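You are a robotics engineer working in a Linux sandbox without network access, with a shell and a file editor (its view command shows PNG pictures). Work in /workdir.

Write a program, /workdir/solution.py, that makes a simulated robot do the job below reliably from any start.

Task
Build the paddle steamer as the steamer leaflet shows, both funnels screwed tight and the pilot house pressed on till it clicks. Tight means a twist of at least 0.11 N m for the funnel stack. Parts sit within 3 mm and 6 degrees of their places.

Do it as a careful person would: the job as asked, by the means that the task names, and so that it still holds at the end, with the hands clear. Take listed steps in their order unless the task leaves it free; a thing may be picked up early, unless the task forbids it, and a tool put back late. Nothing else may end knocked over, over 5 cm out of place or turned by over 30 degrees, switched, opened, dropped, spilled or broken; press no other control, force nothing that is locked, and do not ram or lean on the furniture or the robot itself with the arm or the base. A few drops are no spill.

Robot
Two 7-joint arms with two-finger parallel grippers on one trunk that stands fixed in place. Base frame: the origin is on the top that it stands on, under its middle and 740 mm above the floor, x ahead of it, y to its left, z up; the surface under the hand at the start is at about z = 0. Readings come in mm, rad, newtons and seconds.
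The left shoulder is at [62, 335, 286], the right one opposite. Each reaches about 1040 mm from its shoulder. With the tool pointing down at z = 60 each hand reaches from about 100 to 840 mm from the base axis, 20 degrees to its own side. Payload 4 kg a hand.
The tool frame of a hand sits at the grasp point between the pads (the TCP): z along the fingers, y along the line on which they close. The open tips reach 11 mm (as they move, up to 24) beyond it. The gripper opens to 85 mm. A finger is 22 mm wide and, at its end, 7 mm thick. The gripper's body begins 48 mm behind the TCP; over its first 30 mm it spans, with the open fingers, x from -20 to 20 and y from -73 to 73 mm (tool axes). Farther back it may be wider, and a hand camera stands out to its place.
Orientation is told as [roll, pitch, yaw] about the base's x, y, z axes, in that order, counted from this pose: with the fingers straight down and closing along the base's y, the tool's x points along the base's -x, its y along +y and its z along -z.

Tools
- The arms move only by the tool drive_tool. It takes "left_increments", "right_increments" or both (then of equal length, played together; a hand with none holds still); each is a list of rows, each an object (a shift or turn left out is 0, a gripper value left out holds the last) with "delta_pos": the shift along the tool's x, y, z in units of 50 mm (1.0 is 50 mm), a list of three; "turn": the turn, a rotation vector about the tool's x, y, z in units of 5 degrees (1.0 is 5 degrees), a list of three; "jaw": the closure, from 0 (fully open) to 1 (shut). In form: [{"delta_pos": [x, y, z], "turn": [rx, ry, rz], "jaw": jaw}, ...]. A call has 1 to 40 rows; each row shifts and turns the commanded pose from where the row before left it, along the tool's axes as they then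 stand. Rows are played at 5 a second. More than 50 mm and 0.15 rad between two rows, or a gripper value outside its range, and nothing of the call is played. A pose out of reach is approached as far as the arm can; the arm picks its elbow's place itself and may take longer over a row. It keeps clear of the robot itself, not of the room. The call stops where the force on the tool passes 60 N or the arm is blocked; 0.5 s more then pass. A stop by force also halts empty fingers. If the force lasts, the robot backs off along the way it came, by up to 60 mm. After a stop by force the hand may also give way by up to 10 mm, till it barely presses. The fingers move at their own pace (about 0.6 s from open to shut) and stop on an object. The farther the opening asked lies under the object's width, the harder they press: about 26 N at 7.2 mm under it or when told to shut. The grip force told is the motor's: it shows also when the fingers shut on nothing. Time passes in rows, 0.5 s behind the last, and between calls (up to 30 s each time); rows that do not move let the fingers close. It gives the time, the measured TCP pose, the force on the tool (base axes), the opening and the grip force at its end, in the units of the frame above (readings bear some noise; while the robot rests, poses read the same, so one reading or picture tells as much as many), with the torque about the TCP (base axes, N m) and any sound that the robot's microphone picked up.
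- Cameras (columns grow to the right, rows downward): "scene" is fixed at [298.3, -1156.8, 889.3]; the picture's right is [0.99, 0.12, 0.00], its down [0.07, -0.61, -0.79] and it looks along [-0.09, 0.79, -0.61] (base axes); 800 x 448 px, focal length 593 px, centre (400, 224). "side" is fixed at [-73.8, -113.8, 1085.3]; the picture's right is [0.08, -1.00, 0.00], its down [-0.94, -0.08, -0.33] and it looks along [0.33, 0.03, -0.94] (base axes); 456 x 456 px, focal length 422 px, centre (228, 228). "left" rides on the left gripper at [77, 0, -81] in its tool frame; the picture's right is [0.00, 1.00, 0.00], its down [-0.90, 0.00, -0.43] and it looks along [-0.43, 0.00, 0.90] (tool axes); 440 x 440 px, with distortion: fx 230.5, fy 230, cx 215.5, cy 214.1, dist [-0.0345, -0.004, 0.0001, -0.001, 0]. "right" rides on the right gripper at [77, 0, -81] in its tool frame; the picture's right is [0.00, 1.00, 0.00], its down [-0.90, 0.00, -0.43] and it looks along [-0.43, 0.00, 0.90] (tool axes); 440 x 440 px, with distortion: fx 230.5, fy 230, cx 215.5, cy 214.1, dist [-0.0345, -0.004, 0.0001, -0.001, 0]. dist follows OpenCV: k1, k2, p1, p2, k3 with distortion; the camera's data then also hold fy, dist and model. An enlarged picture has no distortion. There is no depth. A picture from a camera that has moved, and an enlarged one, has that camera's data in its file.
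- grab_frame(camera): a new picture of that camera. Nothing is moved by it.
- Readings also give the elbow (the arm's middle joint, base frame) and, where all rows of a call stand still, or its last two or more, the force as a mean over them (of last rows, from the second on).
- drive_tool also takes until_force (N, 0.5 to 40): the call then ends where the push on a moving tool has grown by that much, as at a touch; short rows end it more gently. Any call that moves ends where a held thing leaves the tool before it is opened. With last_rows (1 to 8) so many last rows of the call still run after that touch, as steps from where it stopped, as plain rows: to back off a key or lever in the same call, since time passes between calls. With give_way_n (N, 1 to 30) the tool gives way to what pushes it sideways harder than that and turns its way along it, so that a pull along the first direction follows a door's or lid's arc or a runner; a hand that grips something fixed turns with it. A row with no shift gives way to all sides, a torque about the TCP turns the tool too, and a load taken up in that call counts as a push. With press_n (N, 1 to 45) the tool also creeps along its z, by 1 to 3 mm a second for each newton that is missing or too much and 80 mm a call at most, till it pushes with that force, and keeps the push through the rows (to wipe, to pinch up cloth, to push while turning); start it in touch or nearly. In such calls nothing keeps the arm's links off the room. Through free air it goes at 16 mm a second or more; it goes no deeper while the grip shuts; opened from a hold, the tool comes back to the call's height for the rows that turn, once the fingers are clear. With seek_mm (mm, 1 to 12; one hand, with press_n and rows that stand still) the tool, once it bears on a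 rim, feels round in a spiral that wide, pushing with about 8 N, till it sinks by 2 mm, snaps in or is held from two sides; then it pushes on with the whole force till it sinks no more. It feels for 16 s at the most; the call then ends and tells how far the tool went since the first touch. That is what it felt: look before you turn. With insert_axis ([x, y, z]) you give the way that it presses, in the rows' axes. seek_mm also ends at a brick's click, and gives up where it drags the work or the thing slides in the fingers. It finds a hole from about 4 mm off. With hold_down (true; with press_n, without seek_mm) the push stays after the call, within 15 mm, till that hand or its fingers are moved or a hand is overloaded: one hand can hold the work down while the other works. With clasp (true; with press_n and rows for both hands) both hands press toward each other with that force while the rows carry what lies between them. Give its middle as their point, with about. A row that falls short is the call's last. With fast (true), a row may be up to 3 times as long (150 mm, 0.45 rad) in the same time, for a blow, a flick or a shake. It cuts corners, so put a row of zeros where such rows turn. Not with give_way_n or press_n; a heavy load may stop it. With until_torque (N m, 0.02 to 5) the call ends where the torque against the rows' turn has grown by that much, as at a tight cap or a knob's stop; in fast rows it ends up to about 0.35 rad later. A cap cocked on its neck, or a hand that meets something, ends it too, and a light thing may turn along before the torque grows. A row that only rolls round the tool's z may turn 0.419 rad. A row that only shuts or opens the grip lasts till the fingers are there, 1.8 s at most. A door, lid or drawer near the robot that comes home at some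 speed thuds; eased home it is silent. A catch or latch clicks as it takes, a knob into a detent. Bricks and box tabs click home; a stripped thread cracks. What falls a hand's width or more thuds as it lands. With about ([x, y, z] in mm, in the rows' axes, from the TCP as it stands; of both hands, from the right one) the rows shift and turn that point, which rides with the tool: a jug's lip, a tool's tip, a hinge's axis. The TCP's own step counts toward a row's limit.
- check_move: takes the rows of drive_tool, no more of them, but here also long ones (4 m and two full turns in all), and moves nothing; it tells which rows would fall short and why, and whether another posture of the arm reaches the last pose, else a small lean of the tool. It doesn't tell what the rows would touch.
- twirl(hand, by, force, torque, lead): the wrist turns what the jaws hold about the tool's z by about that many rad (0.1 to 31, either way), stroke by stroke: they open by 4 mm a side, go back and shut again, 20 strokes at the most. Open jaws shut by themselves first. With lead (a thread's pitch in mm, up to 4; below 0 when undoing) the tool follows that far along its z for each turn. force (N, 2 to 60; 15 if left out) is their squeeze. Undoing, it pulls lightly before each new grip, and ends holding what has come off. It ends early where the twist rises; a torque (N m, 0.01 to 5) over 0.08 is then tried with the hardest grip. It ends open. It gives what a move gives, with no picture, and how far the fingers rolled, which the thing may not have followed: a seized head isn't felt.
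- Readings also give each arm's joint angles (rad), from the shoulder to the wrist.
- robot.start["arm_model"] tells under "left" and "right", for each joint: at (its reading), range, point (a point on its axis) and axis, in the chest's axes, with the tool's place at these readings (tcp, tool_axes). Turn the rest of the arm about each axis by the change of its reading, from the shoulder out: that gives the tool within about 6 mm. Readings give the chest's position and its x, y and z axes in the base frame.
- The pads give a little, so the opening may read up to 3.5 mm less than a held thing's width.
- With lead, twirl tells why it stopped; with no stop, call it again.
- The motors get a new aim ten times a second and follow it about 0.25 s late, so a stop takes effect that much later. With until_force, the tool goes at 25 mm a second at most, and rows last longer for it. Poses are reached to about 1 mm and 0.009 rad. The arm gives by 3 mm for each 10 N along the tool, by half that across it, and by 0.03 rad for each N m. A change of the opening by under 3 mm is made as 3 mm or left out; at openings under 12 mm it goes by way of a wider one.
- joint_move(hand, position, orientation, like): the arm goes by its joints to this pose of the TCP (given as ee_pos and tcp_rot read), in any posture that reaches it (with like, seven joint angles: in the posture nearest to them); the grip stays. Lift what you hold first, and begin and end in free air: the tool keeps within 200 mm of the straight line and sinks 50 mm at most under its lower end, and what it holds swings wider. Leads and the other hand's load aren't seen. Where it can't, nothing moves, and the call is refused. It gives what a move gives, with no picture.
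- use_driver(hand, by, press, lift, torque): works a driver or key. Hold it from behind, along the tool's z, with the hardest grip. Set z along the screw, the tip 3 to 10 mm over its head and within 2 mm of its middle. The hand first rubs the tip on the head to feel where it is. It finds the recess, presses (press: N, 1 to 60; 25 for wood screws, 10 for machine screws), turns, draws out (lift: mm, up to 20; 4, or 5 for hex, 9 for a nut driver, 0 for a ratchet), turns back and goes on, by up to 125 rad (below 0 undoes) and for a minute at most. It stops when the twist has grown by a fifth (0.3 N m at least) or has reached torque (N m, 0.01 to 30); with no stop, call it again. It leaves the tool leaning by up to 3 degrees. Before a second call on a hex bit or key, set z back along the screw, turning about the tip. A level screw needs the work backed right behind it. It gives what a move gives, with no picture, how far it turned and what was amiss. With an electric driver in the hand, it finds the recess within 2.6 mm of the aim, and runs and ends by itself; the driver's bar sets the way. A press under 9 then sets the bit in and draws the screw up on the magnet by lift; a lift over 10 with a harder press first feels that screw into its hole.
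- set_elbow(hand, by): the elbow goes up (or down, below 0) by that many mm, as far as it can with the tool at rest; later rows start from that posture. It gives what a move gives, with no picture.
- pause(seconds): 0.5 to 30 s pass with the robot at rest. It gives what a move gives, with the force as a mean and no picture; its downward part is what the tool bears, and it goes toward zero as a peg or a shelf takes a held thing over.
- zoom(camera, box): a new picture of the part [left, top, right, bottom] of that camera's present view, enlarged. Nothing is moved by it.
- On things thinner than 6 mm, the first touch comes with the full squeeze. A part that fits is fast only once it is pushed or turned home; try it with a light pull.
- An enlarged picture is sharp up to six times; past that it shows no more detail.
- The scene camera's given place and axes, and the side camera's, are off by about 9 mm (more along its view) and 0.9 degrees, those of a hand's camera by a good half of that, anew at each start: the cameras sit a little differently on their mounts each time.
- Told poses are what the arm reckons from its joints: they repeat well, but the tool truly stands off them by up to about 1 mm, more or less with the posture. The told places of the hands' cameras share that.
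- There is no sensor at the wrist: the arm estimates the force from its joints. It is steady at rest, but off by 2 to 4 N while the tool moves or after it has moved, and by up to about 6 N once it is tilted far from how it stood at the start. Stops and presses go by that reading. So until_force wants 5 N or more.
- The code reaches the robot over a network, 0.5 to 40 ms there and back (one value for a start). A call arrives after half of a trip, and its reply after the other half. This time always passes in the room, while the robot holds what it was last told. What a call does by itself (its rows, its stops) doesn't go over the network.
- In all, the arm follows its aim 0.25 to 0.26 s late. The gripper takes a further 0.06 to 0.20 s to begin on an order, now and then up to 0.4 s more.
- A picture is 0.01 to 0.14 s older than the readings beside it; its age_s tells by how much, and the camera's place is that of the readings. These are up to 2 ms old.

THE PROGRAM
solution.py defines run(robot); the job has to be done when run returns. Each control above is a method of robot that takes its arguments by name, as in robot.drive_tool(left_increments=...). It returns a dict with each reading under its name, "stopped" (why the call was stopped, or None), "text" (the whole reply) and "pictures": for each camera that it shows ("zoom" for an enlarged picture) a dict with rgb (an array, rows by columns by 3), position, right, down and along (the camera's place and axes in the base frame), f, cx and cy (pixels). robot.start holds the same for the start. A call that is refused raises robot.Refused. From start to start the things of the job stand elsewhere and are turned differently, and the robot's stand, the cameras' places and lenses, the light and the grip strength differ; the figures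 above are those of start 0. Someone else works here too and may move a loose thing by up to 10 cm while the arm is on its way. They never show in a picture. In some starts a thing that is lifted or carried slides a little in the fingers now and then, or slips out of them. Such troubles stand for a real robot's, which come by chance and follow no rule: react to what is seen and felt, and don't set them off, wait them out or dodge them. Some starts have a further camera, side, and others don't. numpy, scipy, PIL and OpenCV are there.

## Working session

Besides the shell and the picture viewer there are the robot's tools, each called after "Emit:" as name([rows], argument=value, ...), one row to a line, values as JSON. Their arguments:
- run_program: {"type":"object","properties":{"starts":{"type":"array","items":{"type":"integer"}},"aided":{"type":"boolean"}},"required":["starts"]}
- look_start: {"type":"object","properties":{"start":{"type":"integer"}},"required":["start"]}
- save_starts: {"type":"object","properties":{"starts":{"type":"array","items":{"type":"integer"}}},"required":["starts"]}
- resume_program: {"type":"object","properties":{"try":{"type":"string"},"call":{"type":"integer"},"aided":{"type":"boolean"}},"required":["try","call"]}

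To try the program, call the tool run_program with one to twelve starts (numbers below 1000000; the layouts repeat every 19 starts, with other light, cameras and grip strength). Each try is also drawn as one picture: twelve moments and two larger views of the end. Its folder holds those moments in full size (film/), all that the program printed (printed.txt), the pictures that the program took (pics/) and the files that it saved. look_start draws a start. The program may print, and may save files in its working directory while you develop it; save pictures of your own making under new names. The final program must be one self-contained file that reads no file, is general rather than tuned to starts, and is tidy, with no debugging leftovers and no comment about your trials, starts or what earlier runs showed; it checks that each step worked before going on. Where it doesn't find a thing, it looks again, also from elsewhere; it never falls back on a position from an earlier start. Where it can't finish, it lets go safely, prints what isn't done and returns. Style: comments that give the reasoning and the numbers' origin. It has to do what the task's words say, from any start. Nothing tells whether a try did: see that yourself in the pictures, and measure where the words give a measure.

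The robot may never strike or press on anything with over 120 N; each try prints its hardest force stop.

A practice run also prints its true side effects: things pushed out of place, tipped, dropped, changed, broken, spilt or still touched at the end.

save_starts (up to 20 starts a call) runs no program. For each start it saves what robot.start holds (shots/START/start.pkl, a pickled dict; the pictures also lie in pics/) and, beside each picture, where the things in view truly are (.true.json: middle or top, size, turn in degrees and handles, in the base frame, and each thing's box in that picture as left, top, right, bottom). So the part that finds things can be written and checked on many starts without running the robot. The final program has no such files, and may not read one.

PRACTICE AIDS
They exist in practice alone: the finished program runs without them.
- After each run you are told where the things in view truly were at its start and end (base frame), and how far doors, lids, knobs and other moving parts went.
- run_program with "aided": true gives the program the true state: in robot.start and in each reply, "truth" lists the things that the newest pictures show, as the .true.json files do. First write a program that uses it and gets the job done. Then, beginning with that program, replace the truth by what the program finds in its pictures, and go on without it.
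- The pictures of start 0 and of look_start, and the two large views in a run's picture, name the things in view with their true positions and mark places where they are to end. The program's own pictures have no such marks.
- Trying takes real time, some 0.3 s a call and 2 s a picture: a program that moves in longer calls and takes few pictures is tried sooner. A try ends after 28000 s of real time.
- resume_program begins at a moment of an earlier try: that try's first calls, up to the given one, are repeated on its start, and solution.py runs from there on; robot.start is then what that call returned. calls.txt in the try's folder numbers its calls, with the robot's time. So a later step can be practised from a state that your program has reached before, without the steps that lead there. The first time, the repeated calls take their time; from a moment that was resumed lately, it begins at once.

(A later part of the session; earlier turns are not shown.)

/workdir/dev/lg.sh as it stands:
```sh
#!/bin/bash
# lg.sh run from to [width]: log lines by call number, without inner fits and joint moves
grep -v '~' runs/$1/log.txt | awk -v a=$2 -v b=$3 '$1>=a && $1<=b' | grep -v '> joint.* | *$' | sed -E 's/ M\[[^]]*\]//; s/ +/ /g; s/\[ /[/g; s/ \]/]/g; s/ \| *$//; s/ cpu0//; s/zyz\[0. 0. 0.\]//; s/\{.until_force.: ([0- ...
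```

```bash
cd /workdir && cat src/c_parts.py src/d_vision.py
```

```text
# ----------------------------------------------------------------------------------------------
# The kit. All sizes are measured on the parts; their places and their order are the leaflet's.
# A part's x runs towards the bow and its z upwards, as it sits in the finished steamer.
# ----------------------------------------------------------------------------------------------

TABLE, BOARD, BLUE, WHITE, WOOD, ORANGE, YELLOW, RED, BROWN, BLACK, PANE = range(11)
POSTS = (-54, -2)  # the two threaded posts along the hull, 10 mm thick
POST_TOP = 108.2
THREAD_PITCH = 3.0
LEVELS = np.array([0.0, 9.0, 17.0, 24.0])  # the heights of the table, the boards, their rails and the hull
ALONG_Y = rot(X, -np.pi / 2)
QUARTERS = rot(Z, rad([0, 90, 180, 270]))
ANY_TURN = rot(Z, rad(np.arange(0, 360, 15)))
HALF_TURNS = np.array([np.eye(3), rot(Z, np.pi), rot(X, np.pi), rot(Y, np.pi)])


class Pinch:
    """Two opposite faces that the jaws can hold. They close along the y of axes; places (x, z) are where
    the pads can touch, and aims are the places at which the finger tips are aimed. A hold has to cover
    at least that share of the places that a pad can cover. leans: the fingers' angles from straight down."""

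    def __init__(self, width, places, aims, axes=np.eye(3), least=0.2, leans=range(0, 360, 15)):
        self.width, self.least = width, least
        self.tools = np.concatenate([axes @ rot(Y, rad(leans)) @ flip for flip in HALF_TURNS[2:]])
        self.places, self.aims = (np.array([(x, 0, z) for x in xs for z in zs], float) @ axes.T
                                  for xs, zs in (places, aims))


class Kind:
    """A kind of part.
    colour     what to look for first
    rests      the directions that can point up when it lies, by how many quarter turns they are from upright
    same       turns about its middle that change nothing; alike: turns that change little in a picture
    seatings   turns that it may have on its seat
    entry      how far above its seat it first meets the posts, peg or socket that guide it"""

    def __init__(self, name, pieces, step, colour, rests, pinches=(), same=HALF_TURNS[:1], alike=HALF_TURNS[:1],
                 entry=0.0):
        self.name, self.colour, self.rests, self.pinches, self.entry = name, colour, rests, pinches, entry
        self.shape = Shape(pieces, step)
        self.round = len(same) >= len(ANY_TURN)
        middle = self.shape.middle * (Z if self.round else 1)
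        self.same, self.alike = (pose(middle - turns @ middle, turns) for turns in (same, alike))
        self.seatings = self.same


def mouth(radius, z, x=0, y=0, colour=BLACK):
    return turned(colour, [(z - 0.05, radius), (z + 0.05, radius)], x, y, paint=True)


def peg(radius, z0, z1, x, y=0, chamfer=1.5):
    return turned(WOOD, [(z0, radius), (z1 - chamfer, radius), (z1, radius - min(chamfer, 1.4))], x, y)


def round_pinches(width, z0, z1, **more):
    return [Pinch(width, ([0], np.arange(z0, z1 + 0.1)), ([0], np.arange(z0 + 2, z1, 5.0)), axes, 0.45, **more)
            for axes in ANY_TURN[:12]]


def end_pinch(z0, z1, radius):
    """Holds a lying round part by its two ends, to fetch it away from a wall."""
    pinch = Pinch(z1 - z0, (spread(radius, 2), spread(radius, 2)), ([0], [-3]), rot(X, np.pi / 2), least=0.6)
    pinch.places[:, 2] = pinch.aims[:, 2] = (z0 + z1) / 2
    return pinch


def hull_kind():
    pieces = [box(BLUE, -92.2, 87.5, -38, 38, 0, 24), Piece(BLUE, 87.5, 0, 0, 24, 72.5, 38, True), *peg(3, 24, 34, 144)]
    for side in (-1, 1):
        pieces += [box(BLUE, -160, -92.2, side * 24.2, side * 38, 0, 24), *mouth(10.2, 24, 106, side * 16, BLUE)]
        pieces += [Piece(WOOD, -135.3 + x, side * 31, 24, 41, 5.1, 7, False, (0.65, 1)) for x in (-8.65, 8.65)]
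    for x in POSTS:
        pieces += peg(5, 24, POST_TOP, x, chamfer=3.3)
    return Kind("hull", pieces, 3, BLUE, [[Z]], alike=HALF_TURNS[:2])


def storey_kind(name, colour, size, seat, nose=0.0, panes=None, more=()):
    """A block or a deck that slides down over both posts. panes: count, spacing, width, foot and head."""
    (a, b), height, holes = np.array(size[:2]) / 2, size[2], [x - seat[0] for x in POSTS]
    pieces = [box(colour, -a, a - nose, -b, b, 0, height), *more]
    pieces += [piece for x in holes for z in (0, height) for piece in mouth(5.4, z, x)]
    places, aims = spread(a, 3), np.arange(-32.0, 33, 8)
    pinches = [Pinch(2 * b, (places[places < a - nose], spread(height / 2, 1.5) + height / 2),
                     (aims, np.arange(height - 5.0, 0, -10)), least=0.15)]
    if nose:
        pieces.append(Piece(colour, a - nose, 0, 0, height, nose, b, True))
        return Kind(name, pieces, 3, colour, [[Z]], pinches, alike=HALF_TURNS[:2], entry=POST_TOP - seat[2])
    count, spacing, width, foot, head = panes
    pieces += [box(PANE, x - width / 2, x + width / 2, y - 0.05, y + 0.05, foot, head, paint=True)
               for x in spread(count * spacing / 2, spacing) for y in (-b, b)]
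    # A block that has tumbled is righted by way of standing on its end, held near the other end.
    ends = [-a + 20, a - 20]
    pinches += [Pinch(2 * b, (places, spread(height / 2, 3) + height / 2), (ends, [height / 2])),
                Pinch(height, (places, spread(b, 3)), (ends, [0]), rot(X, np.pi / 2))]
    pinches[-1].places[:, 2] = pinches[-1].aims[:, 2] = height / 2
    return Kind(name, pieces, 3, colour, [[Z], [X, -X], [Y, -Y, -Z]], pinches, alike=HALF_TURNS,
                entry=POST_TOP - seat[2])


def wheel_kind():
    pieces = [box(RED, -25, 25, -22, 22, -1.9, 1.9, axes=rot(Y, rad(22.5 + 45 * k))) for k in range(4)]
    pieces += turned(RED, [(-22, 12.2), (22, 12.2)], axes=ALONG_Y)
    pieces += turned(WOOD, [(-38, 2.1), (-37, 3), (-22, 3)], axes=ALONG_Y)
    pieces += turned(WOOD, [(22, 3), (37, 3), (38, 2.1)], axes=ALONG_Y)
    # It is held across its diameter, where each pad lies on the edges of two paddles. Where it lies too
    # close to a wall for that, it is first fetched out by the ends of its axle.
    ends = Pinch(76, ([-1, 1], [-1, 1]), ([0], [-3]), least=0.9)
    across = Pinch(47.6, (spread(22, 3), [-9.5, 9.5]), ([0], [-9, 0]), QUARTERS[1], least=0.7)
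    spins = rot(Y, rad(np.arange(0, 360, 15)))
    spins = np.concatenate([spins, spins @ HALF_TURNS[1]])
    kind = Kind("paddle wheel", pieces, 2, RED, [[Z], [0.82 * Y + 0.57 * Z]], [across, ends], same=spins[::3],
                alike=rot(Y, rad([0, 15, -15])), entry=19)
    kind.seatings = pose(axes=spins)
    return kind


def barrel_kind():
    half = [(6, 10.7), (8, 10.15), (14, 9.4), (15, 8.5)]
    pieces = turned([BROWN, BROWN, BLACK, BROWN, BROWN, BLACK, BROWN, BROWN],
                    [(-z, radius) for z, radius in reversed(half)] + [(0, 11.3)] + half)
    return Kind("barrel", pieces, 1.5, BROWN, [[Z, -Z], [X]], [*round_pinches(22.4, -6, 6), end_pinch(-15, 15, 6)],
                same=np.concatenate([ANY_TURN, ANY_TURN @ HALF_TURNS[2]]),
                alike=np.concatenate([HALF_TURNS[:1], ANY_TURN[:12:3] @ rot(Y, np.pi / 2)]), entry=5.5)


def funnel_kind():
    pieces = turned([BLACK, RED, BLACK, BLACK, BLACK, BLACK],
                    [(0, 11), (36, 11), (42, 11.1), (44, 11.1), (49.7, 13), (52.2, 13), (53, 12.5)]) + mouth(5.35, 0)
    # It is held aslant by its shaft to stand it up, and from above by its crown to screw it on.
    pinches = round_pinches(22, 8, 42, leans=np.r_[30:151:15, 210:331:15]) + round_pinches(26, 44, 53, leans=[0])
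    return Kind("funnel", pieces, 1.5, RED, [[Z], [unit(X + 0.04 * Z)], [-Z]], [*pinches, end_pinch(0, 53, 8)], same=ANY_TURN,
                alike=HALF_TURNS[::2], entry=12)


def house_kind():
    pieces = [box(WHITE, -13, 13, -13, 13, 0, 26), box(RED, -14.9, 14.9, -14.9, 14.9, 26, 30), *mouth(4.9, 0)]
    pieces += [box(PANE, -9, 9, 12.95, 13.05, 12, 22, paint=True, axes=axes) for axes in QUARTERS]
    pinches = [Pinch(30, (spread(15, 2), [26.5, 28, 29.5]), ([-8, 0, 8], [28, 18]), axes) for axes in QUARTERS[:2]]
    return Kind("pilot house", pieces, 1.5, RED, [[Z], [unit(X + 0.07 * Z)], [-Z]], pinches, same=QUARTERS, entry=9)


def flagstaff_kind():
    pieces = turned(WOOD, [(0, 7), (16, 7), (19.2, 2.5), (70, 2.5)]) + mouth(3.25, 0)
    pieces.append(box(RED, 52.5, 68, -1, 1, 2.5, 23.8, taper=(0.02, 1), axes=rot(Y, -np.pi / 2)))
    return Kind("flagstaff", pieces, 1.5, WOOD, [[Z], [Y, -Y, -X]], round_pinches(14, 0, 16),
                alike=QUARTERS, entry=10)


def board_kind():
    pieces = [box(BOARD, -130, 130, -140, 140, 0, 9), *peg(3, 9, 18, 85, 95)]
    pieces += [box(WOOD, x - 4.5, x + 4.5, -45, 35, 9, 17) for x in (-40, 45)]
    return Kind("board", pieces, 6, BOARD, [[Z]], alike=QUARTERS)


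HULL, TRAY, WHEEL, BARREL = hull_kind(), board_kind(), wheel_kind(), barrel_kind()
FUNNEL, HOUSE, FLAGSTAFF = funnel_kind(), house_kind(), flagstaff_kind()
SEATS = {"saloon": (-7, 0, 24), "deck": (-4.5, 0, 54), "berth": (-8, 0, 62), "roof": (-3, 0, 88)}
SALOON = storey_kind("saloon block", WHITE, (140, 52, 30), SEATS["saloon"], panes=(6, 22, 12, 13, 25))
DECK = storey_kind("promenade deck", ORANGE, (165, 60, 8), SEATS["deck"], nose=18.4)
BERTH = storey_kind("berth block", YELLOW, (124, 42, 26), SEATS["berth"], panes=(5, 24, 11, 11, 21))
ROOF = storey_kind("roof", RED, (150, 56, 8), SEATS["roof"], nose=17.2, more=peg(4, 8, 17, 47))


@functools.cache
def steamer_kind(parts):
    """The hull with parts that are built in, as one rigid shape."""
    pieces = HULL.shape.pieces + [piece.at(part.seat) for part in parts for piece in part.kind.shape.pieces]
    return Kind("steamer", pieces, HULL.shape.step, BLUE, HULL.rests, alike=HALF_TURNS[:2])


# The leaflet's steps in their order, with each part's seat in the hull's frame.
STEPS = [(BARREL, (106, 16, 33.5)), (BARREL, (106, -16, 33.5)), (WHEEL, (-135.3, 0, 30)),
         (SALOON, SEATS["saloon"]), (DECK, SEATS["deck"]), (BERTH, SEATS["berth"]), (ROOF, SEATS["roof"]),
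         (FUNNEL, (POSTS[0], 0, 96)), (FUNNEL, (POSTS[1], 0, 96)), (FLAGSTAFF, (144, 0, 24)), (HOUSE, (44, 0, 96))]

# ----------------------------------------------------------------------------------------------
# Vision. Colours tell roughly where a part lies; its edges then give its pose to tenths of a mm.
# ----------------------------------------------------------------------------------------------

# Each camera is balanced so that the table looks like TABLE_RGB. Then every paint keeps to these ranges
# of hue (degrees), saturation and value; paints that look different in the shade have a second row.
TABLE_RGB = np.array([110, 125, 95])
PAINT_RANGES = [(TABLE, 75, 106, 0.14, 0.5, 25, 400), (BOARD, 22, 36, 0.15, 0.38, 42, 168),
                (BLUE, 180, 230, 0.17, 2, 12, 400), (RED, -10, 12.5, 0.33, 2, 25, 400),
                (WHITE, -99, 400, -1, 0.14, 135, 400), (WHITE, 34, 74, 0.08, 0.42, 35, 150),
                (WOOD, 28, 50, 0.38, 0.7, 35, 200), (WOOD, 29, 54, 0.14, 0.5, 155, 400),
                (ORANGE, 26, 40, 0.52, 2, 30, 400), (BROWN, 13, 28, 0.37, 0.8, 16, 185),
                (YELLOW, 41, 68, 0.36, 2, 100, 400), (YELLOW, 26, 50, 0.62, 2, 30, 160),
                (BLACK, -99, 400, -1, 0.12, 1, 140), (BLACK, -99, 400, -1, 0.36, 1, 42),
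                (PANE, 180, 260, 0.1, 2, 1, 400), (PANE, -99, 400, -1, 2, 1, 55)]
OPPONENT = np.array([[0.33, 0.33, 0.33], [0.9, -0.9, 0], [0.45, 0.45, -0.9]], np.float32)


def paint_shares(rgb):
    """For each pixel and each paint, from 0 to 1, how well the one matches the other."""
    hue, saturation, value = cv2.split(cv2.cvtColor(rgb.astype(np.float32), cv2.COLOR_RGB2HSV))
    hue, value = (hue + 60) % 360 - 60, np.log(value + 2)
    shares = np.zeros((PANE + 1, *hue.shape), np.float32)
    for paint, h0, h1, s0, s1, v0, v1 in PAINT_RANGES:
        inside = np.minimum.reduce([(hue - h0) / 4, (h1 - hue) / 4, (saturation - s0) / 0.04, (s1 - saturation) / 0.04,
                                    (value - np.log(v0)) / 0.15, (np.log(v1) - value) / 0.15])
        shares[paint] = np.maximum(shares[paint], np.clip(inside + 0.5, 0, 1))
    return np.moveaxis(shares, 0, -1)


def colour_balance(views):
    """The gains that give the table, the largest green thing in these views, its standard colour."""
    rgb = np.concatenate([view.rgb[::3, ::3].reshape(-1, 3) for view in views]).astype(np.float32)
    hue, saturation, value = cv2.cvtColor(rgb[None], cv2.COLOR_RGB2HSV)[0].T
    green = (hue > 62) & (hue < 160) & (saturation > 0.12) & (value > 35)
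    if green.mean() < 0.03:
        raise Trouble("the table is not in view")
    gains = TABLE_RGB / np.median(rgb[green], 0)
    return TABLE_RGB / np.median(rgb[paint_shares(rgb[None] * gains)[0, :, TABLE] > 0.5], 0)


# Measured edge points: where they are predicted, the directions across them, how far off they were found (mm),
# their weights, mm per pixel, whether the direction leads out of the outline (1) or into it (-1), and the light.
Edges = collections.namedtuple("Edges", "points directions offsets weights scale side light")


class View:
    """An enlarged picture from a hand's camera. screen: the robot, and whatever it holds."""

    def __init__(self, arm, picture, screen):
        self.arm, self.tool = arm, arm.tool
        axes = Rotation.from_matrix(np.c_[picture["right"], picture["down"], picture["along"]]).as_matrix()
        self.told = pose(picture["position"], axes)
        self.focal, self.centre = picture["f"], np.array([picture["cx"], picture["cy"]]) - 0.5
        self.rgb = picture["rgb"]
        self.size = np.array(self.rgb.shape[1::-1])
        self.screen = screen
        self.slip = np.zeros(6)  # how far the tool stands off its told pose; set by a fit

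    @property
    def camera(self):
        return nudged(self.tool, self.slip) @ inverse(self.tool) @ self.told @ nudged(np.eye(4), self.arm.camera_error)

    def smooth(self):
        return cv2.GaussianBlur(self.rgb.astype(np.float32), (0, 0), 0.8)

    def paints(self):
        """At half size. Burnt-out white is kept white."""
        return paint_shares(np.minimum(self.smooth[::2, ::2] * self.arm.balance, 255 * self.arm.balance.min()))

    def project(self, points):
        """Pixels and depths."""
        p = apply(inverse(self.camera), points)
        return p[..., :2] / np.maximum(p[..., 2:], 1) * self.focal + self.centre, p[..., 2]

    def shows(self, pixels, border=0):
        return ((pixels > border) & (pixels < self.size - 1 - border)).all(-1)

    def cells(self, pixels):
        """Rows and columns in the half-size maps."""
        cells = np.clip(pixels / 2 + 0.5, 0, (self.size - 1) // 2).astype(int)
        return cells[..., 1], cells[..., 0]

    def on_level(self, pixels, height):
        """Where the rays through the pixels reach a height."""
        camera = self.camera
        rays = (pixels - self.centre) / self.focal @ camera[:3, :2].T + camera[:3, 2]
        return camera[:3, 3] + rays * ((height - camera[2, 3]) / np.minimum(rays[..., 2], -0.1))[..., None]

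    def unexplained(self, things, sought, room, level):
        """Where, at half size, the view is free down to a level and none of these things shows.
        A board's face is background to a part."""
        grid = np.stack(np.meshgrid(*[np.arange(2.5, size, 6) for size in self.size]), -1)
        covered = (self.screen + room).hide(self.camera[:3, 3], self.on_level(grid, level))
        covered = cv2.dilate(covered.astype(np.uint8), np.ones((3, 3), np.uint8))
        covered = cv2.resize(covered, self.paints.shape[1::-1], interpolation=cv2.INTER_NEAREST)
        for thing in things:
            for colour, corners in thing.kind.shape.outlines:
                pixels, depths = self.project(apply(thing.pose, corners))
                if (colour != BOARD or sought is TRAY) and depths.min() > 20:
                    cv2.fillConvexPoly(covered, cv2.convexHull(np.round(pixels * 2).astype(np.int32)), 1, shift=2)
        return cv2.dilate(covered, np.ones((3, 3), np.uint8)) == 0

    def edges(self, shape, T, span, others):
        """Looks up to span mm to either side of the shape's predicted edges for steps in colour."""
        camera = self.camera
        eye = camera[:3, 3]
        points, tangents, outward, colours = shape.contour(apply(inverse(T), eye[None])[0])
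        points, tangents = apply(T, points), tangents @ T[:3, :3].T
        pixels, depths = self.project(points)
        along, scale = self.project(points + 0.1 * tangents)[0] - pixels, depths / self.focal
        keep = (depths > 30) & self.shows(pixels, 6) & (norm(along) * scale > 0.03)
        keep[keep] = ~(others + self.screen).near(eye, points[keep]).hide(eye, points[keep])
        if keep.sum() < 5:
            return None
        points, pixels, along, scale = points[keep], pixels[keep], unit(along[keep]), scale[keep]
        across = along[:, ::-1] * [1, -1]
        directions = np.c_[across, -(across * (pixels - self.centre)).sum(1) / self.focal] @ camera[:3, :3].T
        reach = int(max(3, span / np.median(scale)))
        steps = np.arange(-reach - 3, reach + 4)
        places = pixels[:, None] + steps[:, None] * across[:, None]
        profile = sum(cv2.remap(self.smooth, (places + k * along[:, None]).astype(np.float32), None, cv2.INTER_LINEAR,
                                borderMode=cv2.BORDER_REPLICATE) for k in (-2, 0, 2)) @ OPPONENT.T / 3
        slope = norm(profile[:, 3:-1] - profile[:, 1:-3])
        peaks = (slope[:, 1:-1] >= slope[:, 2:]) & (slope[:, 1:-1] > slope[:, :-2])
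        # An edge of the outline is trusted more if the part's own paint ends there.
        paint = self.paints[(*self.cells(places), colours[keep, None])]
        side = np.sign((outward[keep] @ T[:3, :3].T * directions).sum(1))
        trust, steps = np.maximum((paint[:, :-6] - paint[:, 6:]) * side[:, None], 0), steps[3:-3]
        nearness = np.exp(-0.5 * (steps / (0.6 * reach)) ** 2)
        best = (np.minimum(slope[:, 1:-1], 25) * peaks * nearness * (0.5 + trust)).argmax(1)
        rows = np.arange(len(points))
        before, peak, after = (slope[rows, best + k] for k in range(3))
        offsets = steps[best] + 0.5 * (before - after) / np.minimum(before - 2 * peak + after, -1e-6)
        # The grain makes steps of up to 2 levels; soft shadows make more where it is brighter.
        found, light = peaks[rows, best], profile[:, reach:reach + 7, 0].max(1)
        weights = np.clip((peak - 2 - light / 70) / (3 + light / 20), 0, 1) * found
        weights *= 0.3 + trust[rows, best] if span > 1.5 else 1
        return Edges(points, directions, offsets * scale * found, weights, scale, side, light)


def belief(T, shift, turn, axes=np.eye(3)):
    """A pose known beforehand, to so many mm along and so many rad about the axes."""
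    rows = np.kron(np.eye(2), axes.T) / np.r_[shift * np.ones(3), turn * np.ones(3)][:, None]
    return T, rows.T @ rows


def fit(shape, T, views, span, others, prior=None, ground=None, calibrate=False):
    """Moves a pose till the shape's edges lie on those in the views (Gauss-Newton), searching span mm wide at
    first and less as it settles. Told tool poses are off by about 0.4 mm (1.5 between the arms), so all but the
    last may give by that much: the result is then in step with the hand as it stands. With ground, it is to
    touch those solids; with calibrate, the camera's mount is fitted too.
    Gives the pose and the share of the predicted edges that were found within about a pixel or 0.4 mm;
    those missing in deep shadow count for little."""
    arm = views[-1].arm
    slack = {id(view.tool): [0.4, 0.0007] if view.arm is arm else [1.5, 0.002] for view in reversed(views)}
    stations, loose = list(slack), np.repeat(list(slack.values()), 3)
    slips, share = np.zeros((len(stations), 6)), 0.0
    loose[:6] *= 1 if calibrate else 1e-3
    stiffness = 1 / np.r_[[30] * 3, [0.5] * 3, np.repeat([5, 0.01], 3) * (1 if calibrate else 1e-5), loose] ** 2
    for _ in range(40):
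        normal = np.diag(stiffness)
        pull = -stiffness * np.r_[np.zeros(6), arm.camera_error * calibrate, slips.ravel()]
        if prior:
            normal[:6, :6] += prior[1]
            pull[:6] += prior[1] @ difference(prior[0], T)
        corners = apply(T, shape.corners)
        hits, moves, floor = [], [], corners[:, 2].min()
        if ground:
            gaps = ground.clearance(corners[::3], reach=25)
            row, gap = np.r_[Z, np.cross(corners[::3][gaps.argmin()] - T[:3, 3], Z)], gaps.min()
            row = row / np.hypot(1, max(gap, 0) / 4)  # it may lie on something unknown, but never in something
            normal[:6, :6] += np.outer(row, row)
            pull[:6] -= row * gap * row[2]
        for view in views:
            station = stations.index(id(view.tool))
            view.slip = slips[station]
            found, camera = view.edges(shape, T, span, others), view.camera
            view.slip = np.zeros(6)
            if found is None:
                continue
            points, directions, offsets, weights, scale, side, light = found
            hit = np.clip(1.5 - np.abs(offsets) / np.maximum(scale, 0.4), 0, 1) * (weights > 0.2)
            hits.append([hit.sum(), np.maximum(hit, np.clip(light / 20 - 0.5, 0.25, 1)).sum()])
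            rows = np.zeros((len(points), len(pull)))
            rows[:, :6] = np.c_[directions, np.cross(points - T[:3, 3], directions)]
            rows[:, 6:12] = -np.c_[directions @ camera[:3, :3], np.cross(points - camera[:3, 3], directions) @ camera[:3, :3]]
            rows[:, 12 + 6 * station:][:, :6] = -np.c_[directions, np.cross(points - view.tool[:3, 3], directions)]
            # Neighbouring points err alike, so a view counts as 24 points at most. Edges at a thing's foot
            # count less, as they run into its shadow.
            width = np.maximum(span / 3, 0.5 * scale)
            weights = weights / (1 + (offsets / width) ** 2) / (0.1 ** 2 + (0.4 * scale) ** 2)
            weights *= min(1, 24 / len(points)) * np.where((points[:, 2] < floor + 1.5) & (floor < 20), 0.3, 1)
            moves.append(rows)
            # Blur and glare make a whole outline look a little too large or small, which must not pass for
            # a change of distance: as much of the offsets as such a swelling explains is taken out.
            give = weights * side / (weights @ side ** 2 + 1 / (0.08 ** 2 + (0.25 * scale.mean()) ** 2))
            weighted = (rows - np.outer(side, give @ rows)).T * weights
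            normal += weighted @ rows
            pull += weighted @ offsets
        if not hits:
            return T, 0.0
        step = np.linalg.solve(normal, pull).reshape(-1, 6)
        T, slips, share = nudged(T, step[0]), slips + step[2:], np.divide(*np.sum(hits, 0))
        arm.camera_error = arm.camera_error + step[1] * calibrate
        moved = np.abs(np.concatenate(moves) @ step.ravel()).mean()
        if span < 1 and moved < 0.02:
            break
        if span >= 1 and moved < span / 25:
            span *= 0.6
    return T, share


def paint_match(shape, poses, views, masks, count=110):
    """For each pose the area (mm2, summed over the views) whose paint matches, less the area that doesn't
    (the table or a board in its place counts fully against)."""
    score, cumulated = np.zeros(len(poses)), np.cumsum(shape.areas)
    picked = np.searchsorted(cumulated, (np.arange(count) * 0.618034 % 1) * cumulated[-1])
    for view, mask in zip(views, masks):
        pixels, depths = view.project(apply(poses, shape.middle[None]))
        rows = np.flatnonzero(view.shows(pixels[:, 0], -shape.radius * view.focal / np.maximum(depths[:, 0], 50)[:, None]))
        pixels, depths = view.project(apply(poses[rows], shape.points[picked]))
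        eyes = np.einsum("nij,ni->nj", poses[rows, :3, :3], view.camera[:3, 3] - poses[rows, :3, 3])
        facing = np.maximum((unit(eyes[:, None] - shape.points[picked]) * shape.normals[picked]).sum(-1), 0)
        cells = view.cells(pixels)
        area = facing * view.shows(pixels) * mask[cells] * cumulated[-1] / count
        match = view.paints[(*cells, shape.colours[picked])]
        against = 0.4 + 0.6 * np.maximum(view.paints[(*cells, TABLE)], view.paints[(*cells, BOARD)])
        score[rows] += (area * (match - (1 - match) * against)).sum(1)
    return score


def paint_seen(shape, T, views, others):
    """By paint, the area of a shape that is in plain sight in the views, and how much of that matches."""
    points, normals = apply(T, shape.points + 0.3 * shape.normals), shape.normals @ T[:3, :3].T
    seen, matched = np.zeros((2, PANE + 1))
    for view in views:
        eye, (pixels, depths) = view.camera[:3, 3], view.project(points)
        area = shape.areas * np.maximum((unit(eye - points) * normals).sum(1), 0) * view.shows(pixels) * (depths > 20)
        facing = points[area > 0]
        area[area > 0] *= ~(others + view.screen + shape.core.at(T)).near(eye, facing).hide(eye, facing)
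        seen += np.bincount(shape.colours, area, PANE + 1)
        matched += np.bincount(shape.colours, area * view.paints[(*view.cells(pixels), shape.colours)], PANE + 1)
    return seen, matched


def guesses(kind, views, masks, rng, count=4000):
    """Random resting poses, each with one spot of the kind's main colour on a pixel of that colour."""
    shape, found = kind.shape, []
    lit = [np.argwhere(mask & (view.paints[..., kind.colour] > 0.6))[:, ::-1] * 2.0 for view, mask in zip(views, masks)]
    total = sum(map(len, lit))
    rests = np.array([swing(up, Z) for ups in kind.rests for up in ups])
    floors = (rests @ shape.corners.T)[:, 2].min(1)
    for view, pixels in zip(views, lit):
        n = count * len(pixels) // max(total, 1)
        rest = rng.integers(len(rests), size=n) * (rng.random(n) < 0.8)
        axes = rot(Z, rng.uniform(0, 2 * np.pi, n)) @ rests[rest]
        # It lies on the table, a board or a board's rails, or now and then on something higher.
        height = np.where(rng.random(n) < 0.9, rng.choice(LEVELS, n, p=[0.24, 0.48, 0.24, 0.04]), rng.uniform(0, 100, n)) - floors[rest]
        weights = shape.areas * (shape.colours == kind.colour)
        spots = rng.choice(len(weights), (n, 3), p=weights / weights.sum())
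        spots = spots[np.arange(n), (shape.normals[spots] * axes[:, None, 2]).sum(-1).argmax(1)]  # facing up
        spots = np.einsum("nij,nj->ni", axes, shape.points[spots])
        if n:
            found.append(pose(view.on_level(rng.choice(pixels, n), height + spots[:, 2]) - spots, axes))
    return np.concatenate(found) if found else np.zeros((0, 4, 4))


def climb(shape, poses, judge, rng, rounds=9):
    """Improves the best poses by random small changes; gives a few that differ from each other."""
    scores, middle = judge(poses), pose(shape.middle)
    for k in range(rounds + 1):
        order, kept = np.argsort(-scores)[:400], []
        marks = apply(poses[order], shape.middle + np.array([X, -X, Z]) * shape.radius / 2)
        while len(order) and len(kept) < max(5, 40 * 0.75 ** k):
            kept.append(order[0])
            apart = norm(marks - marks[0]).max(1) > 0.3 * shape.radius
            order, marks = order[apart], marks[apart]
        poses, scores = poses[kept], scores[kept]
        if k == rounds:
            return poses[scores > 0.3 * max(scores[0], 0)]
        size = 0.22 * shape.radius * 0.8 ** k * rng.uniform(0.2, 1, (len(poses), 36, 1))
        steps = rng.normal(size=(len(poses), 36, 6)) * size * np.r_[1, 1, 0.5, np.array([0.7, 0.7, 1.5]) / shape.radius]
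        parents = np.repeat(poses, 36, 0)
        children = nudged(parents @ middle, steps.reshape(-1, 6)) @ inverse(middle)
        poses, scores = np.concatenate([poses, children]), np.concatenate([scores, judge(children)])
```

```bash
cd /workdir && bash dev/lg.sh 018_start9 268 337 220
```

```text
 268 354.4 > drive l 26 u8 [329.5 149.6 95.5] tilt1 gap42.0/32 F[2.5 2.8 4.6] err[0.66 -0.34 2.44] STOP stopped in row 26 (left hand): the force on the tool changed by as much as was asked; the commanded pose now lies on
 268 354.4 = feel_down -0.36
 270 354.4 e726+9 grip BERTH change [0.29 -0.28 0.37 -0.64 0.4 0.02] share 0.87 best 0.87
 270 354.4 # let_go left
 271 355.6 > drive l 1 [329.5 149.5 95.4] tilt2 gap58.4/0 F[2.3 2.4 4.] err[0. -0.1 -0.1]
 271 355.6 # look_over left BERTH@[333. 150. 75.]
 274 357.0 > drive l 4 [329.1 150. 156.4] tilt1 gap58.4/0 F[1. 2.4 1.6] err[-0.4 0.4 0.24]
 278 357.0 e736 fit HULL v157-162 span6 moved[0.19 0.32 -0.15 0.02 0.1 -0.19] share 0.85 merit 1.28 2:0.89 4:0.83 5:0.89 8:0.57
 278 357.0 e738 fit BERTH v157-162 span3 moved[-0.24 -0.04 0.96 0.32 0.23 0.18] share 0.82 merit 1.12 6:0.60
 278 357.0 e739 fit BERTH v157-162 span2 moved[-0.51 -0.15 0.34 0.08 0.61 0.09] share 0.97 merit 1.26 6:0.59
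 278 357.0 # offset BERTH@[333. 150. 75.] [-8. 0. 62.] 
 278 357.0 = offset 0.28 -0.39 0.40
 278 357.0 # build_in ROOF [-3. 0. 88.] 
 278 357.0 # offset ROOF@[307. -124. 25.] [-3. 0. 88.] 
 278 357.0 = offset 273.19 -70.77 107.24
 278 357.0 # offset ROOF@[307. -124. 25.] [-3. 0. 88.] 
 278 357.0 = offset 273.19 -70.77 107.24
 278 357.0 # plan ROOF@[307. -124. 25.] [-3. 0. 88.] 
 278 357.0 = plan plan right cost 7.1 w56.0 tip[32. -0. -0.5] tilt0 direct
 278 357.0 # pick_up ROOF@[307. -124. 25.] plan right cost 7.1 w56.0 tip[32. -0. -0.5] tilt0 direct
 278 357.0 # reach ROOF@[307. -124. 25.] plan right cost 7.1 w56.0 tip[32. -0. -0.5] tilt0 direct
 283 368.2 e740 fit ROOF v163-163 span6 moved[0.67 0.52 0.47 -0. -0.01 0.11] share 0.90 merit 1.38 7:0.99
 283 368.2 e741 fit ROOF v163-163 span6 moved[1.05 0.59 0.48 0.51 -2.66 0.1] share 0.90 merit 1.38 7:0.99
 283 368.2 e742 fit ROOF v163-163 span6 moved[1.11 -1.23 0.29 -0.01 -0.01 0.12] share 0.48 merit 0.95 7:0.98
 283 368.2 e743 fit ROOF v163-163 span6 moved[1.39 -0.63 0.47 0.29 -3.26 0.14] share 0.47 merit 0.94 7:0.98
 284 372.4 > drive r 18 u12 [299.1 -93.3 62.1] tilt0 gap72.0/0 F[-0.1 1. 0.3] err[-0.29 -0.4 0.52]
 286 372.4 e744 fit ROOF v163-165 span4 moved[0.15 0.27 0.32 0.05 0.01 -0.02] share 0.94 merit 1.42 7:0.99
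 286 372.4 e745 fit ROOF v163-165 span4 moved[0.14 0.28 -0.14 0.07 0. -0.02] share 0.94 merit 1.42 7:0.99
 287 374.4 > drive r 7 u12 [299. -93. 36.6] tilt0 gap72.0/0 F[0.7 1. 0.5] err[-0.55 -0.36 0.4]
 289 374.4 e747 fit ROOF v163-167 span4 moved[0. 0.22 0.12 0.06 0.02 0.01] share 0.95 merit 1.44 7:1.00
 289 374.4 e748 fit ROOF v163-167 span4 moved[0. 0.22 -0.2 0.02 0.01 0.] share 0.95 merit 1.44 7:1.00
 290 376.2 > drive r 1 [299.2 -92.6 36.7] tilt0 gap56.0/31 F[0.1 0.8 0.4] err[-0.35 0.04 0.5]
 292 376.2 e750+2 grip ROOF change [0.01 -0.39 -0.08 0.38 -0.4 -0.46] share 0.96 best 0.96
 293 377.6 > drive r 4 [299.7 -92.8 51.7] tilt0 gap56.0/32 F[0.6 0.4 0.9] err[0.15 -0.16 0.5]
 294 379.3 > drive r 6 [299. -92.8 157.3] tilt0 gap56.0/32 F[1. -0.8 -0.1] err[-0.55 -0.16 1.06]
 294 379.3 # fit_on right [-3. 0. 88.] 
 295 384.5 # side_look right HULL@[326. 146. 54.]
 298 386.4 e753 fit HULL v170-171 span6 moved[-1.75 1.98 -0.44 0.2 -0.02 0.03] share 0.86 merit 1.31 2:0.97 3:0.55 5:0.87 6:0.91 8:0.72
 299 388.9 = side_look .. cpu1
 301 388.9 e755+9 grip ROOF change [-0.18 0.75 1.71 -0.33 1.84 0.18] share 0.91 best 0.92
 303 388.9 e765 fit HULL v170-175 span4 moved[0.21 0.02 0.34 0.14 0.02 -0.13] share 0.82 merit 1.28 2:0.98 5:0.91 6:0.91 8:0.78
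 304 391.2 > drive r 5 u12 [298.6 132.2 134.4] tilt1 gap56.0/32 F[0.2 0.8 1.3] err[-0.31 0.58 -0.1]
 306 391.2 e768+9 grip ROOF change [-0.04 -0.02 -0.1 -0.15 0.02 0.2] share 0.92 best 0.92
 308 391.2 e778 fit HULL v170-179 span4 moved[-0.18 0.15 0.37 0.1 -0.06 -0.13] share 0.80 merit 1.26 2:0.97 5:0.92 6:0.89 8:0.80
 309 393.0 > drive r 1 u12 [298.5 132. 130.4] tilt1 gap56.0/31 F[0.2 -0.1 0.2] err[0.01 0.47 -0.72]
 309 393.0 # feel_down right [298.5 131.5 107.9] zyz[32.5 178.5 0.9] 20.20
 310 397.7 > drive r 21 u8 [298.4 131.9 108.4] tilt2 gap56.0/32 F[-0.8 -1.3 6.8] err[-0.09 0.37 3.28]
 310 397.7 = feel_down 0.48
 312 397.7 e781+9 grip ROOF change [0.03 0.01 0.21 -0.16 -0.08 -0.03] share 0.91 best 0.91
 312 397.7 # let_go right
 313 399.4 > drive r 1 [298.3 131.9 108.3] tilt1 gap72.0/0 F[-0.5 0.5 1.3] err[-0.1 0. -0.1]
 313 399.4 # look_over right ROOF@[326. 150. 97.]
 316 400.5 > drive r 3 [299. 131.7 148.8] tilt1 gap72.0/0 F[-1. 0.6 0.] err[0.6 -0.2 -2.84]
 320 400.5 e791 fit HULL v182-187 span6 moved[0.06 0.2 0.15 0.05 -0.02 -0.07] share 0.81 merit 1.27 2:0.96 4:0.66 5:0.92 8:0.88
 320 400.5 e793 fit ROOF v182-187 span3 moved[-0.27 -0.24 -0.16 -0.28 0.07 0.01] share 0.97 merit 1.47 7:0.99
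 320 400.5 e794 fit ROOF v182-187 span2 moved[-0.28 -0.25 -0.12 -0.28 0.09 0.01] share 0.97 merit 1.46 7:0.99
 320 400.5 # offset ROOF@[326. 150. 97.] [-3. 0. 88.] 
 320 400.5 = offset 0.44 0.16 0.13
 320 400.5 # build_in FUNNEL [-54. 0. 96.] 
 320 400.5 # offset FUNNEL@[266. -352. 11.] [-54. 0. 96.] 
 320 400.5 = offset 522.21 -84.71 87.60
 320 400.5 # offset FUNNEL@[266. -352. 11.] [-54. 0. 96.] 
 320 400.5 = offset 522.21 -84.71 87.60
 320 400.5 # plan FUNNEL@[266. -352. 11.] [-54. 0. 96.] 
 320 400.5 = plan plan right cost 5.9 w22 tip[-3.4 -0. 29.1] tilt75 [237.1 -246.8 20.] zyz[-30. 87.7 180.] cpu1
 320 400.5 # pick_up FUNNEL@[266. -352. 11.] plan right cost 5.9 w22 tip[-3.4 -0. 29.1] tilt75 [237.1 -246.8 20.] zyz[-30. 87.7 180.]
 320 400.5 # reach FUNNEL@[266. -352. 11.] plan right cost 5.9 w22 tip[-3.4 -0. 29.1] tilt75 [237.1 -246.8 20.] zyz[-30. 87.7 180.]
 323 407.6 e795 fit FUNNEL v188-188 span6 moved[0.58 -0.17 0.05 -0.03 -0.03 0.47] share 0.94 merit 1.42 7:0.98 9:0.97
 323 407.6 e796 fit FUNNEL v188-188 span6 moved[0.65 -0.25 0.41 -0.51 -0.46 0.48] share 0.94 merit 1.43 7:0.98 9:0.97
 323 407.6 e797 fit FUNNEL v188-188 span6 moved[1.7 -0.66 -0.45 -0.02 -0.02 0.83] share 0.40 merit 0.00 7:0.00 9:0.84
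 323 407.6 e798 fit FUNNEL v188-188 span6 moved[0.96 0.49 3.18 -0.07 -0.15 1.18] share 0.44 merit 0.00 7:0.00 9:0.83
 324 412.4 > drive r 19 u12 [271.7 -357.8 64.9] tilt12 gap38.0/0 F[0.3 1.5 1.2] err[-0.54 -0.24 2.56] STOP stopped in row 19 (right hand): the force on the tool changed by as much as was asked; the commanded pose now lie
 324 412.4 !! reach Trouble the right hand met something on its way down s0
 324 412.4 # offset FUNNEL@[267. -352. 12.] [-54. 0. 96.] 
 324 412.4 = offset 522.24 -83.89 87.57
 324 412.4 # offset FUNNEL@[267. -352. 12.] [-54. 0. 96.] 
 324 412.4 = offset 522.24 -83.89 87.57
 324 412.4 # plan FUNNEL@[267. -352. 12.] [-54. 0. 96.] 
 324 412.4 = plan plan right cost 5.6 w22 tip[-3.4 -0. 29.1] tilt75 [237.1 -246.8 20.] zyz[-30. 87.7 180.] cpu1
 324 412.4 # pick_up FUNNEL@[267. -352. 12.] plan right cost 5.6 w22 tip[-3.4 -0. 29.1] tilt75 [237.1 -246.8 20.] zyz[-30. 87.7 180.]
 324 412.4 # reach FUNNEL@[267. -352. 12.] plan right cost 5.6 w22 tip[-3.4 -0. 29.1] tilt75 [237.1 -246.8 20.] zyz[-30. 87.7 180.]
 325 415.2 > drive r 5 [271.2 -359.1 160.8] tilt13 gap38.0/0 F[-0.2 0.3 0.3] err[-0.5 -1.3 0.08]
 327 416.1 e799 fit FUNNEL v189-189 span6 moved[0.19 0.03 0.03 -0.02 -0.02 -0.15] share 0.93 merit 1.41 7:0.95 9:0.96
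 327 416.1 e800 fit FUNNEL v189-189 span6 moved[0.24 -0.02 -0.33 -0.4 -0.36 -0.15] share 0.93 merit 1.41 7:0.95 9:0.96
 327 416.1 e801 fit FUNNEL v189-189 span6 moved[0.85 -0.72 -0.39 -0.01 -0.01 0.31] share 0.35 merit 0.00 7:0.00 9:0.83
 327 416.1 e802 fit FUNNEL v189-189 span6 moved[0.16 0.37 2.27 0.01 -0.05 0.64] share 0.44 merit 0.00 7:0.00 9:0.82
 328 420.8 > drive r 20 u12 [273. -357.4 62.7] tilt12 gap38.0/0 F[3.7 3.5 2.3] err[0.65 0.19 0.4]
 329 420.8 e803 fit FUNNEL v189-190 span4 moved[0.39 0.03 0.11 -0.05 -0.05 0.04] share 0.94 merit 1.42 7:0.96 9:0.96
 329 420.8 e804 fit FUNNEL v189-190 span4 moved[0.56 -0.14 -0.62 -0.57 -0.52 0.01] share 0.94 merit 1.43 7:0.96 9:0.96
 330 422.1 > drive r 8 u12 [272.2 -356.7 57.4] tilt12 gap38.0/0 F[0.3 2.7 1.8] err[-0.56 0.84 25.34] STOP stopped in row 4 (right hand): the force on the tool changed by as much as was asked; the commanded pose now lies 
 330 422.1 !! reach Trouble the right hand met something on its way down s1
 330 422.1 # offset FUNNEL@[268. -352. 12.] [-54. 0. 96.] 
 330 422.1 = offset 522.04 -83.83 87.54
 330 422.1 # offset FUNNEL@[268. -352. 12.] [-54. 0. 96.] 
 330 422.1 = offset 522.04 -83.83 87.54
 330 422.1 # plan FUNNEL@[268. -352. 12.] [-54. 0. 96.] 
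 330 422.1 = plan plan right cost 5.7 w22 tip[-3.4 -0. 29.1] tilt75 [237.1 -246.8 20.] zyz[-30. 87.7 180.] cpu1
 330 422.1 # pick_up FUNNEL@[268. -352. 12.] plan right cost 5.7 w22 tip[-3.4 -0. 29.1] tilt75 [237.1 -246.8 20.] zyz[-30. 87.7 180.]
 330 422.1 # reach FUNNEL@[268. -352. 12.] plan right cost 5.7 w22 tip[-3.4 -0. 29.1] tilt75 [237.1 -246.8 20.] zyz[-30. 87.7 180.]
 331 425.4 > drive r 6 [272.5 -358.7 160.7] tilt12 gap38.0/0 F[0.6 -0.3 -0.2] err[0.3 -2. -0.04]
 334 428.2 e806 fit FUNNEL v191-191 span6 moved[-0.27 -0.14 0.2 -0.03 -0.03 -0.05] share 0.93 merit 1.41 7:0.98 9:0.96
 334 428.2 e807 fit FUNNEL v191-191 span6 moved[-0.21 -0.2 -0.24 -0.46 -0.4 -0.04] share 0.93 merit 1.42 7:0.98 9:0.96
 334 428.2 e808 fit FUNNEL v191-191 span6 moved[0.52 -0.82 -0.36 -0.03 -0.02 0.45] share 0.36 merit 0.00 7:0.00 9:0.83
 334 428.2 e809 fit FUNNEL v191-191 span6 moved[-0.25 0.23 2.44 -0.09 -0.15 0.67] share 0.43 merit 0.00 7:0.00 9:0.81
 335 432.8 > drive r 20 u12 [272.5 -357.1 62.5] tilt12 gap38.0/0 F[1.9 2.7 3.2] err[0.03 0.6 0.03]
 336 432.8 e810 fit FUNNEL v191-192 span4 moved[-0.34 0.49 -0.11 -0.05 -0.04 0.21] share 0.94 merit 1.42 7:0.96 9:0.95
 336 432.8 e811 fit FUNNEL v191-192 span4 moved[-0.2 0.35 -0.93 -0.52 -0.49 0.18] share 0.94 merit 1.42 7:0.96 9:0.95
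 337 434.5 > drive r 8 u12 [273. -356.5 52.8] tilt12 gap38.0/0 F[1.4 3.4 2.3] err[0.78 0.62 20.97] STOP stopped in row 5 (right hand): the force on the tool changed by as much as was asked; the commanded pose now lies on
 337 434.5 !! reach Trouble the right hand met something on its way down s2
 337 434.5 # offset FUNNEL@[267. -351. 12.] [-54. 0. 96.] 
 337 434.5 = offset 521.84 -84.05 87.55
 337 434.5 # offset FUNNEL@[267. -351. 12.] [-54. 0. 96.] 
 337 434.5 = offset 521.84 -84.05 87.55
 337 434.5 # plan FUNNEL@[267. -351. 12.] [-54. 0. 96.] 
 337 434.5 = plan plan right cost 5.6 w22 tip[-3.4 -0. 29.1] tilt75 [237.1 -246.8 20.] zyz[-30. 87.7 180.] cpu1
 337 434.5 # pick_up FUNNEL@[267. -351. 12.] plan right cost 5.6 w22 tip[-3.4 -0. 29.1] tilt75 [237.1 -246.8 20.] zyz[-30. 87.7 180.]
 337 434.5 # reach FUNNEL@[267. -351. 12.] plan right cost 5.6 w22 tip[-3.4 -0. 29.1] tilt75 [237.1 -246.8 20.] zyz[-30. 87.7 180.]
```

```bash
cd /workdir && grep -h "u12\|until_force': 12" runs/018_start*/log.txt | grep STOP | sed -E 's/ +/ /g; s/STOP stopped in row ([0-9]+).*/ROW \1/' | cut -c1-220; grep -h STOP runs/018_start9/log.txt | sed -n 12p | cut -c1-900; ls runs/018_start9 runs/018_start9/film; sed -n 320,330p runs/018_start9/calls.txt | cut -c1-300
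```

```text
 389 601.4 > drive r 24 {'until_force': 12.0} [ 173.2 -558.4 93.7] tilt37 gap42.1/26 F[-0.6 2.5 -0.6] M[0.08 0.07 0.16] err[-0.59 1.49 38.24] ROW 18
 394 605.9 > drive r 24 {'until_force': 12.0} [ 173. -558.9 135.9] tilt38 gap0.0/9 F[-0.4 -1.2 -0.7] M[ 0.45 0.07 -0.04] err[-0.63 0.9 80.36] ROW 8
 403 626.7 > drive r 21 {'until_force': 12.0} [ 176.3 -550.9 66. ] tilt15 gap58.0/0 F[-1.2 3.2 0.7] M[-0.19 -0.08 0.11] err[0.25 1.37 6.64] ROW 21
 407 634.4 > drive r 20 {'until_force': 12.0} [ 175.9 -550.7 63.1] tilt15 gap58.0/0 F[0.4 2.4 0.5] M[-0.1 0.12 0.02] err[0.5 1.38 3.67] ROW 20
 413 648.0 > drive r 20 {'until_force': 12.0} [ 176.1 -551.2 63.5] tilt15 gap58.0/0 F[ 0. 1.7 -0.7] M[0.09 0.26 0.22] err[0.9 0.87 4.27] ROW 20
 417 655.8 > drive r 20 {'until_force': 12.0} [ 176.7 -550.7 61.7] tilt15 gap58.0/1 F[-0.1 2.5 0.5] M[-0.05 0.26 0.05] err[0.8 1.59 2.49] ROW 20
 421 663.1 > drive r 20 {'until_force': 12.0} [ 176.5 -551.6 71.9] tilt15 gap58.0/0 F[ 0.4 -1.1 -0.8] M[ 0.25 0.17 -0.12] err[ 0.57 0.55 12.51] ROW 19
 425 670.9 > drive r 20 {'until_force': 12.0} [ 176.6 -550.7 62.9] tilt15 gap58.0/0 F[-0.2 3.1 1.6] M[-0.28 -0.02 0.11] err[1.29 1.23 3.67] ROW 20
 429 678.5 > drive r 20 {'until_force': 12.0} [ 176.5 -550.7 65.4] tilt15 gap58.0/0 F[0. 2.4 0.6] M[-0.17 0.02 0.14] err[0.63 1.56 6.14] ROW 20
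 367 489.2 > drive r 6 {'until_force': 12.0} [ 317.4 -357.1 71.5] tilt0 gap42.4/0 F[-1.3 1.3 1. ] M[ 0.2 -0.02 0.08] err[-0.81 2.24 7.36] ROW 6
 456 656.5 > drive r 6 {'until_force': 12.0} [ 317.9 -358.6 74.4] tilt1 gap42.4/0 F[0.1 1.6 1.9] M[-0.03 -0.12 0.26] err[-0.19 1.12 10.23] ROW 6
 324 412.4 > drive r 19 {'until_force': 12.0} [ 271.7 -357.8 64.9] tilt12 gap38.0/0 F[0.3 1.5 1.2] M[-0.25 0.19 -0.16] err[-0.54 -0.24 2.56] ROW 19
 330 422.1 > drive r 8 {'until_force': 12.0} [ 272.2 -356.7 57.4] tilt12 gap38.0/0 F[0.3 2.7 1.8] M[-0.25 0.06 -0.03] err[-0.56 0.84 25.34] ROW 4
 337 434.5 > drive r 8 {'until_force': 12.0} [ 273. -356.5 52.8] tilt12 gap38.0/0 F[1.4 3.4 2.3] M[-0.33 0.15 -0.17] err[ 0.78 0.62 20.97] ROW 5
 344 447.1 > drive r 8 {'until_force': 12.0} [ 272.3 -356.2 48.2] tilt12 gap38.0/0 F[0.4 2. 0.8] M[-0.29 0.13 0.11] err[-0.26 0.74 16. ] ROW 6
 351 459.6 > drive r 8 {'until_force': 12.0} [ 272.7 -356.1 46.1] tilt12 gap38.0/0 F[0.1 4.7 2.9] M[-0.6 0.19 0.03] err[ 0.27 1.09 14.11] ROW 7
 358 471.5 > drive r 8 {'until_force': 12.0} [ 272.4 -356.5 57.5] tilt12 gap38.0/0 F[0.4 0.5 1. ] M[-0.18 0.11 -0.06] err[ 0.02 0.55 25.46] ROW 4
 365 484.5 > drive r 8 {'until_force': 12.0} [ 272.1 -355.3 36.4] tilt11 gap38.0/0 F[-1. 2.9 4.1] M[-0.56 -0.1 0.06] err[-0.34 1.91 4.35] ROW 8
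 372 497.0 > drive r 8 {'until_force': 12.0} [ 273. -356.5 50.6] tilt12 gap38.0/0 F[0.4 2.9 2.2] M[-0.44 0.14 -0.02] err[ 0.59 0.69 18.49] ROW 6
 379 508.8 > drive r 8 {'until_force': 12.0} [ 272. -356.4 58.9] tilt12 gap38.0/0 F[0.4 1.7 1.5] M[-0.28 0.12 -0.09] err[-0.39 0.72 26.96] ROW 4
 384 519.5 > drive r 20 {'until_force': 12.0} [ 272.4 -357.2 65.1] tilt13 gap38.0/0 F[ 0. -1.1 2.2] M[ 0.02 -0.01 -0.03] err[-0.12 0.13 2.7 ] ROW 20
 390 529.7 > drive r 8 {'until_force': 12.0} [ 273.2 -356.5 51. ] tilt12 gap38.0/0 F[0. 2.1 2. ] M[-0.23 -0.08 0.19] err[ 0.86 0.58 18.94] ROW 6
 365  484.5    > drive r 8 {'until_force': 12.0} [ 272.1 -355.3   36.4] tilt11 gap38.0/0 F[-1.   2.9  4.1] M[-0.56 -0.1   0.06] err[-0.34  1.91  4.35] STOP stopped in row 8 (right hand): the force on the tool changed by as much as was asked; the commanded pose now lies on the row's line, as far along as the tool got | 
runs/018_start9:
calls.txt
events.pkl
film
film.png
log.txt
pics
printed.txt
solution.py

runs/018_start9/film:
00_0s.png
01_30s.png
02_67s.png
03_89s.png
04_148s.png
05_192s.png
06_240s.png
07_301s.png
08_374s.png
09_470s.png
10_585s.png
11_774s.png
320 400.5 s zoom
321 406.6 s joint_move
322 407.6 s joint_move
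323 407.6 s zoom
324 412.4 s drive_tool
325 415.2 s drive_tool
326 416.1 s joint_move
327 416.1 s zoom
328 420.8 s drive_tool
329 420.8 s zoom
330 422.1 s drive_tool
```

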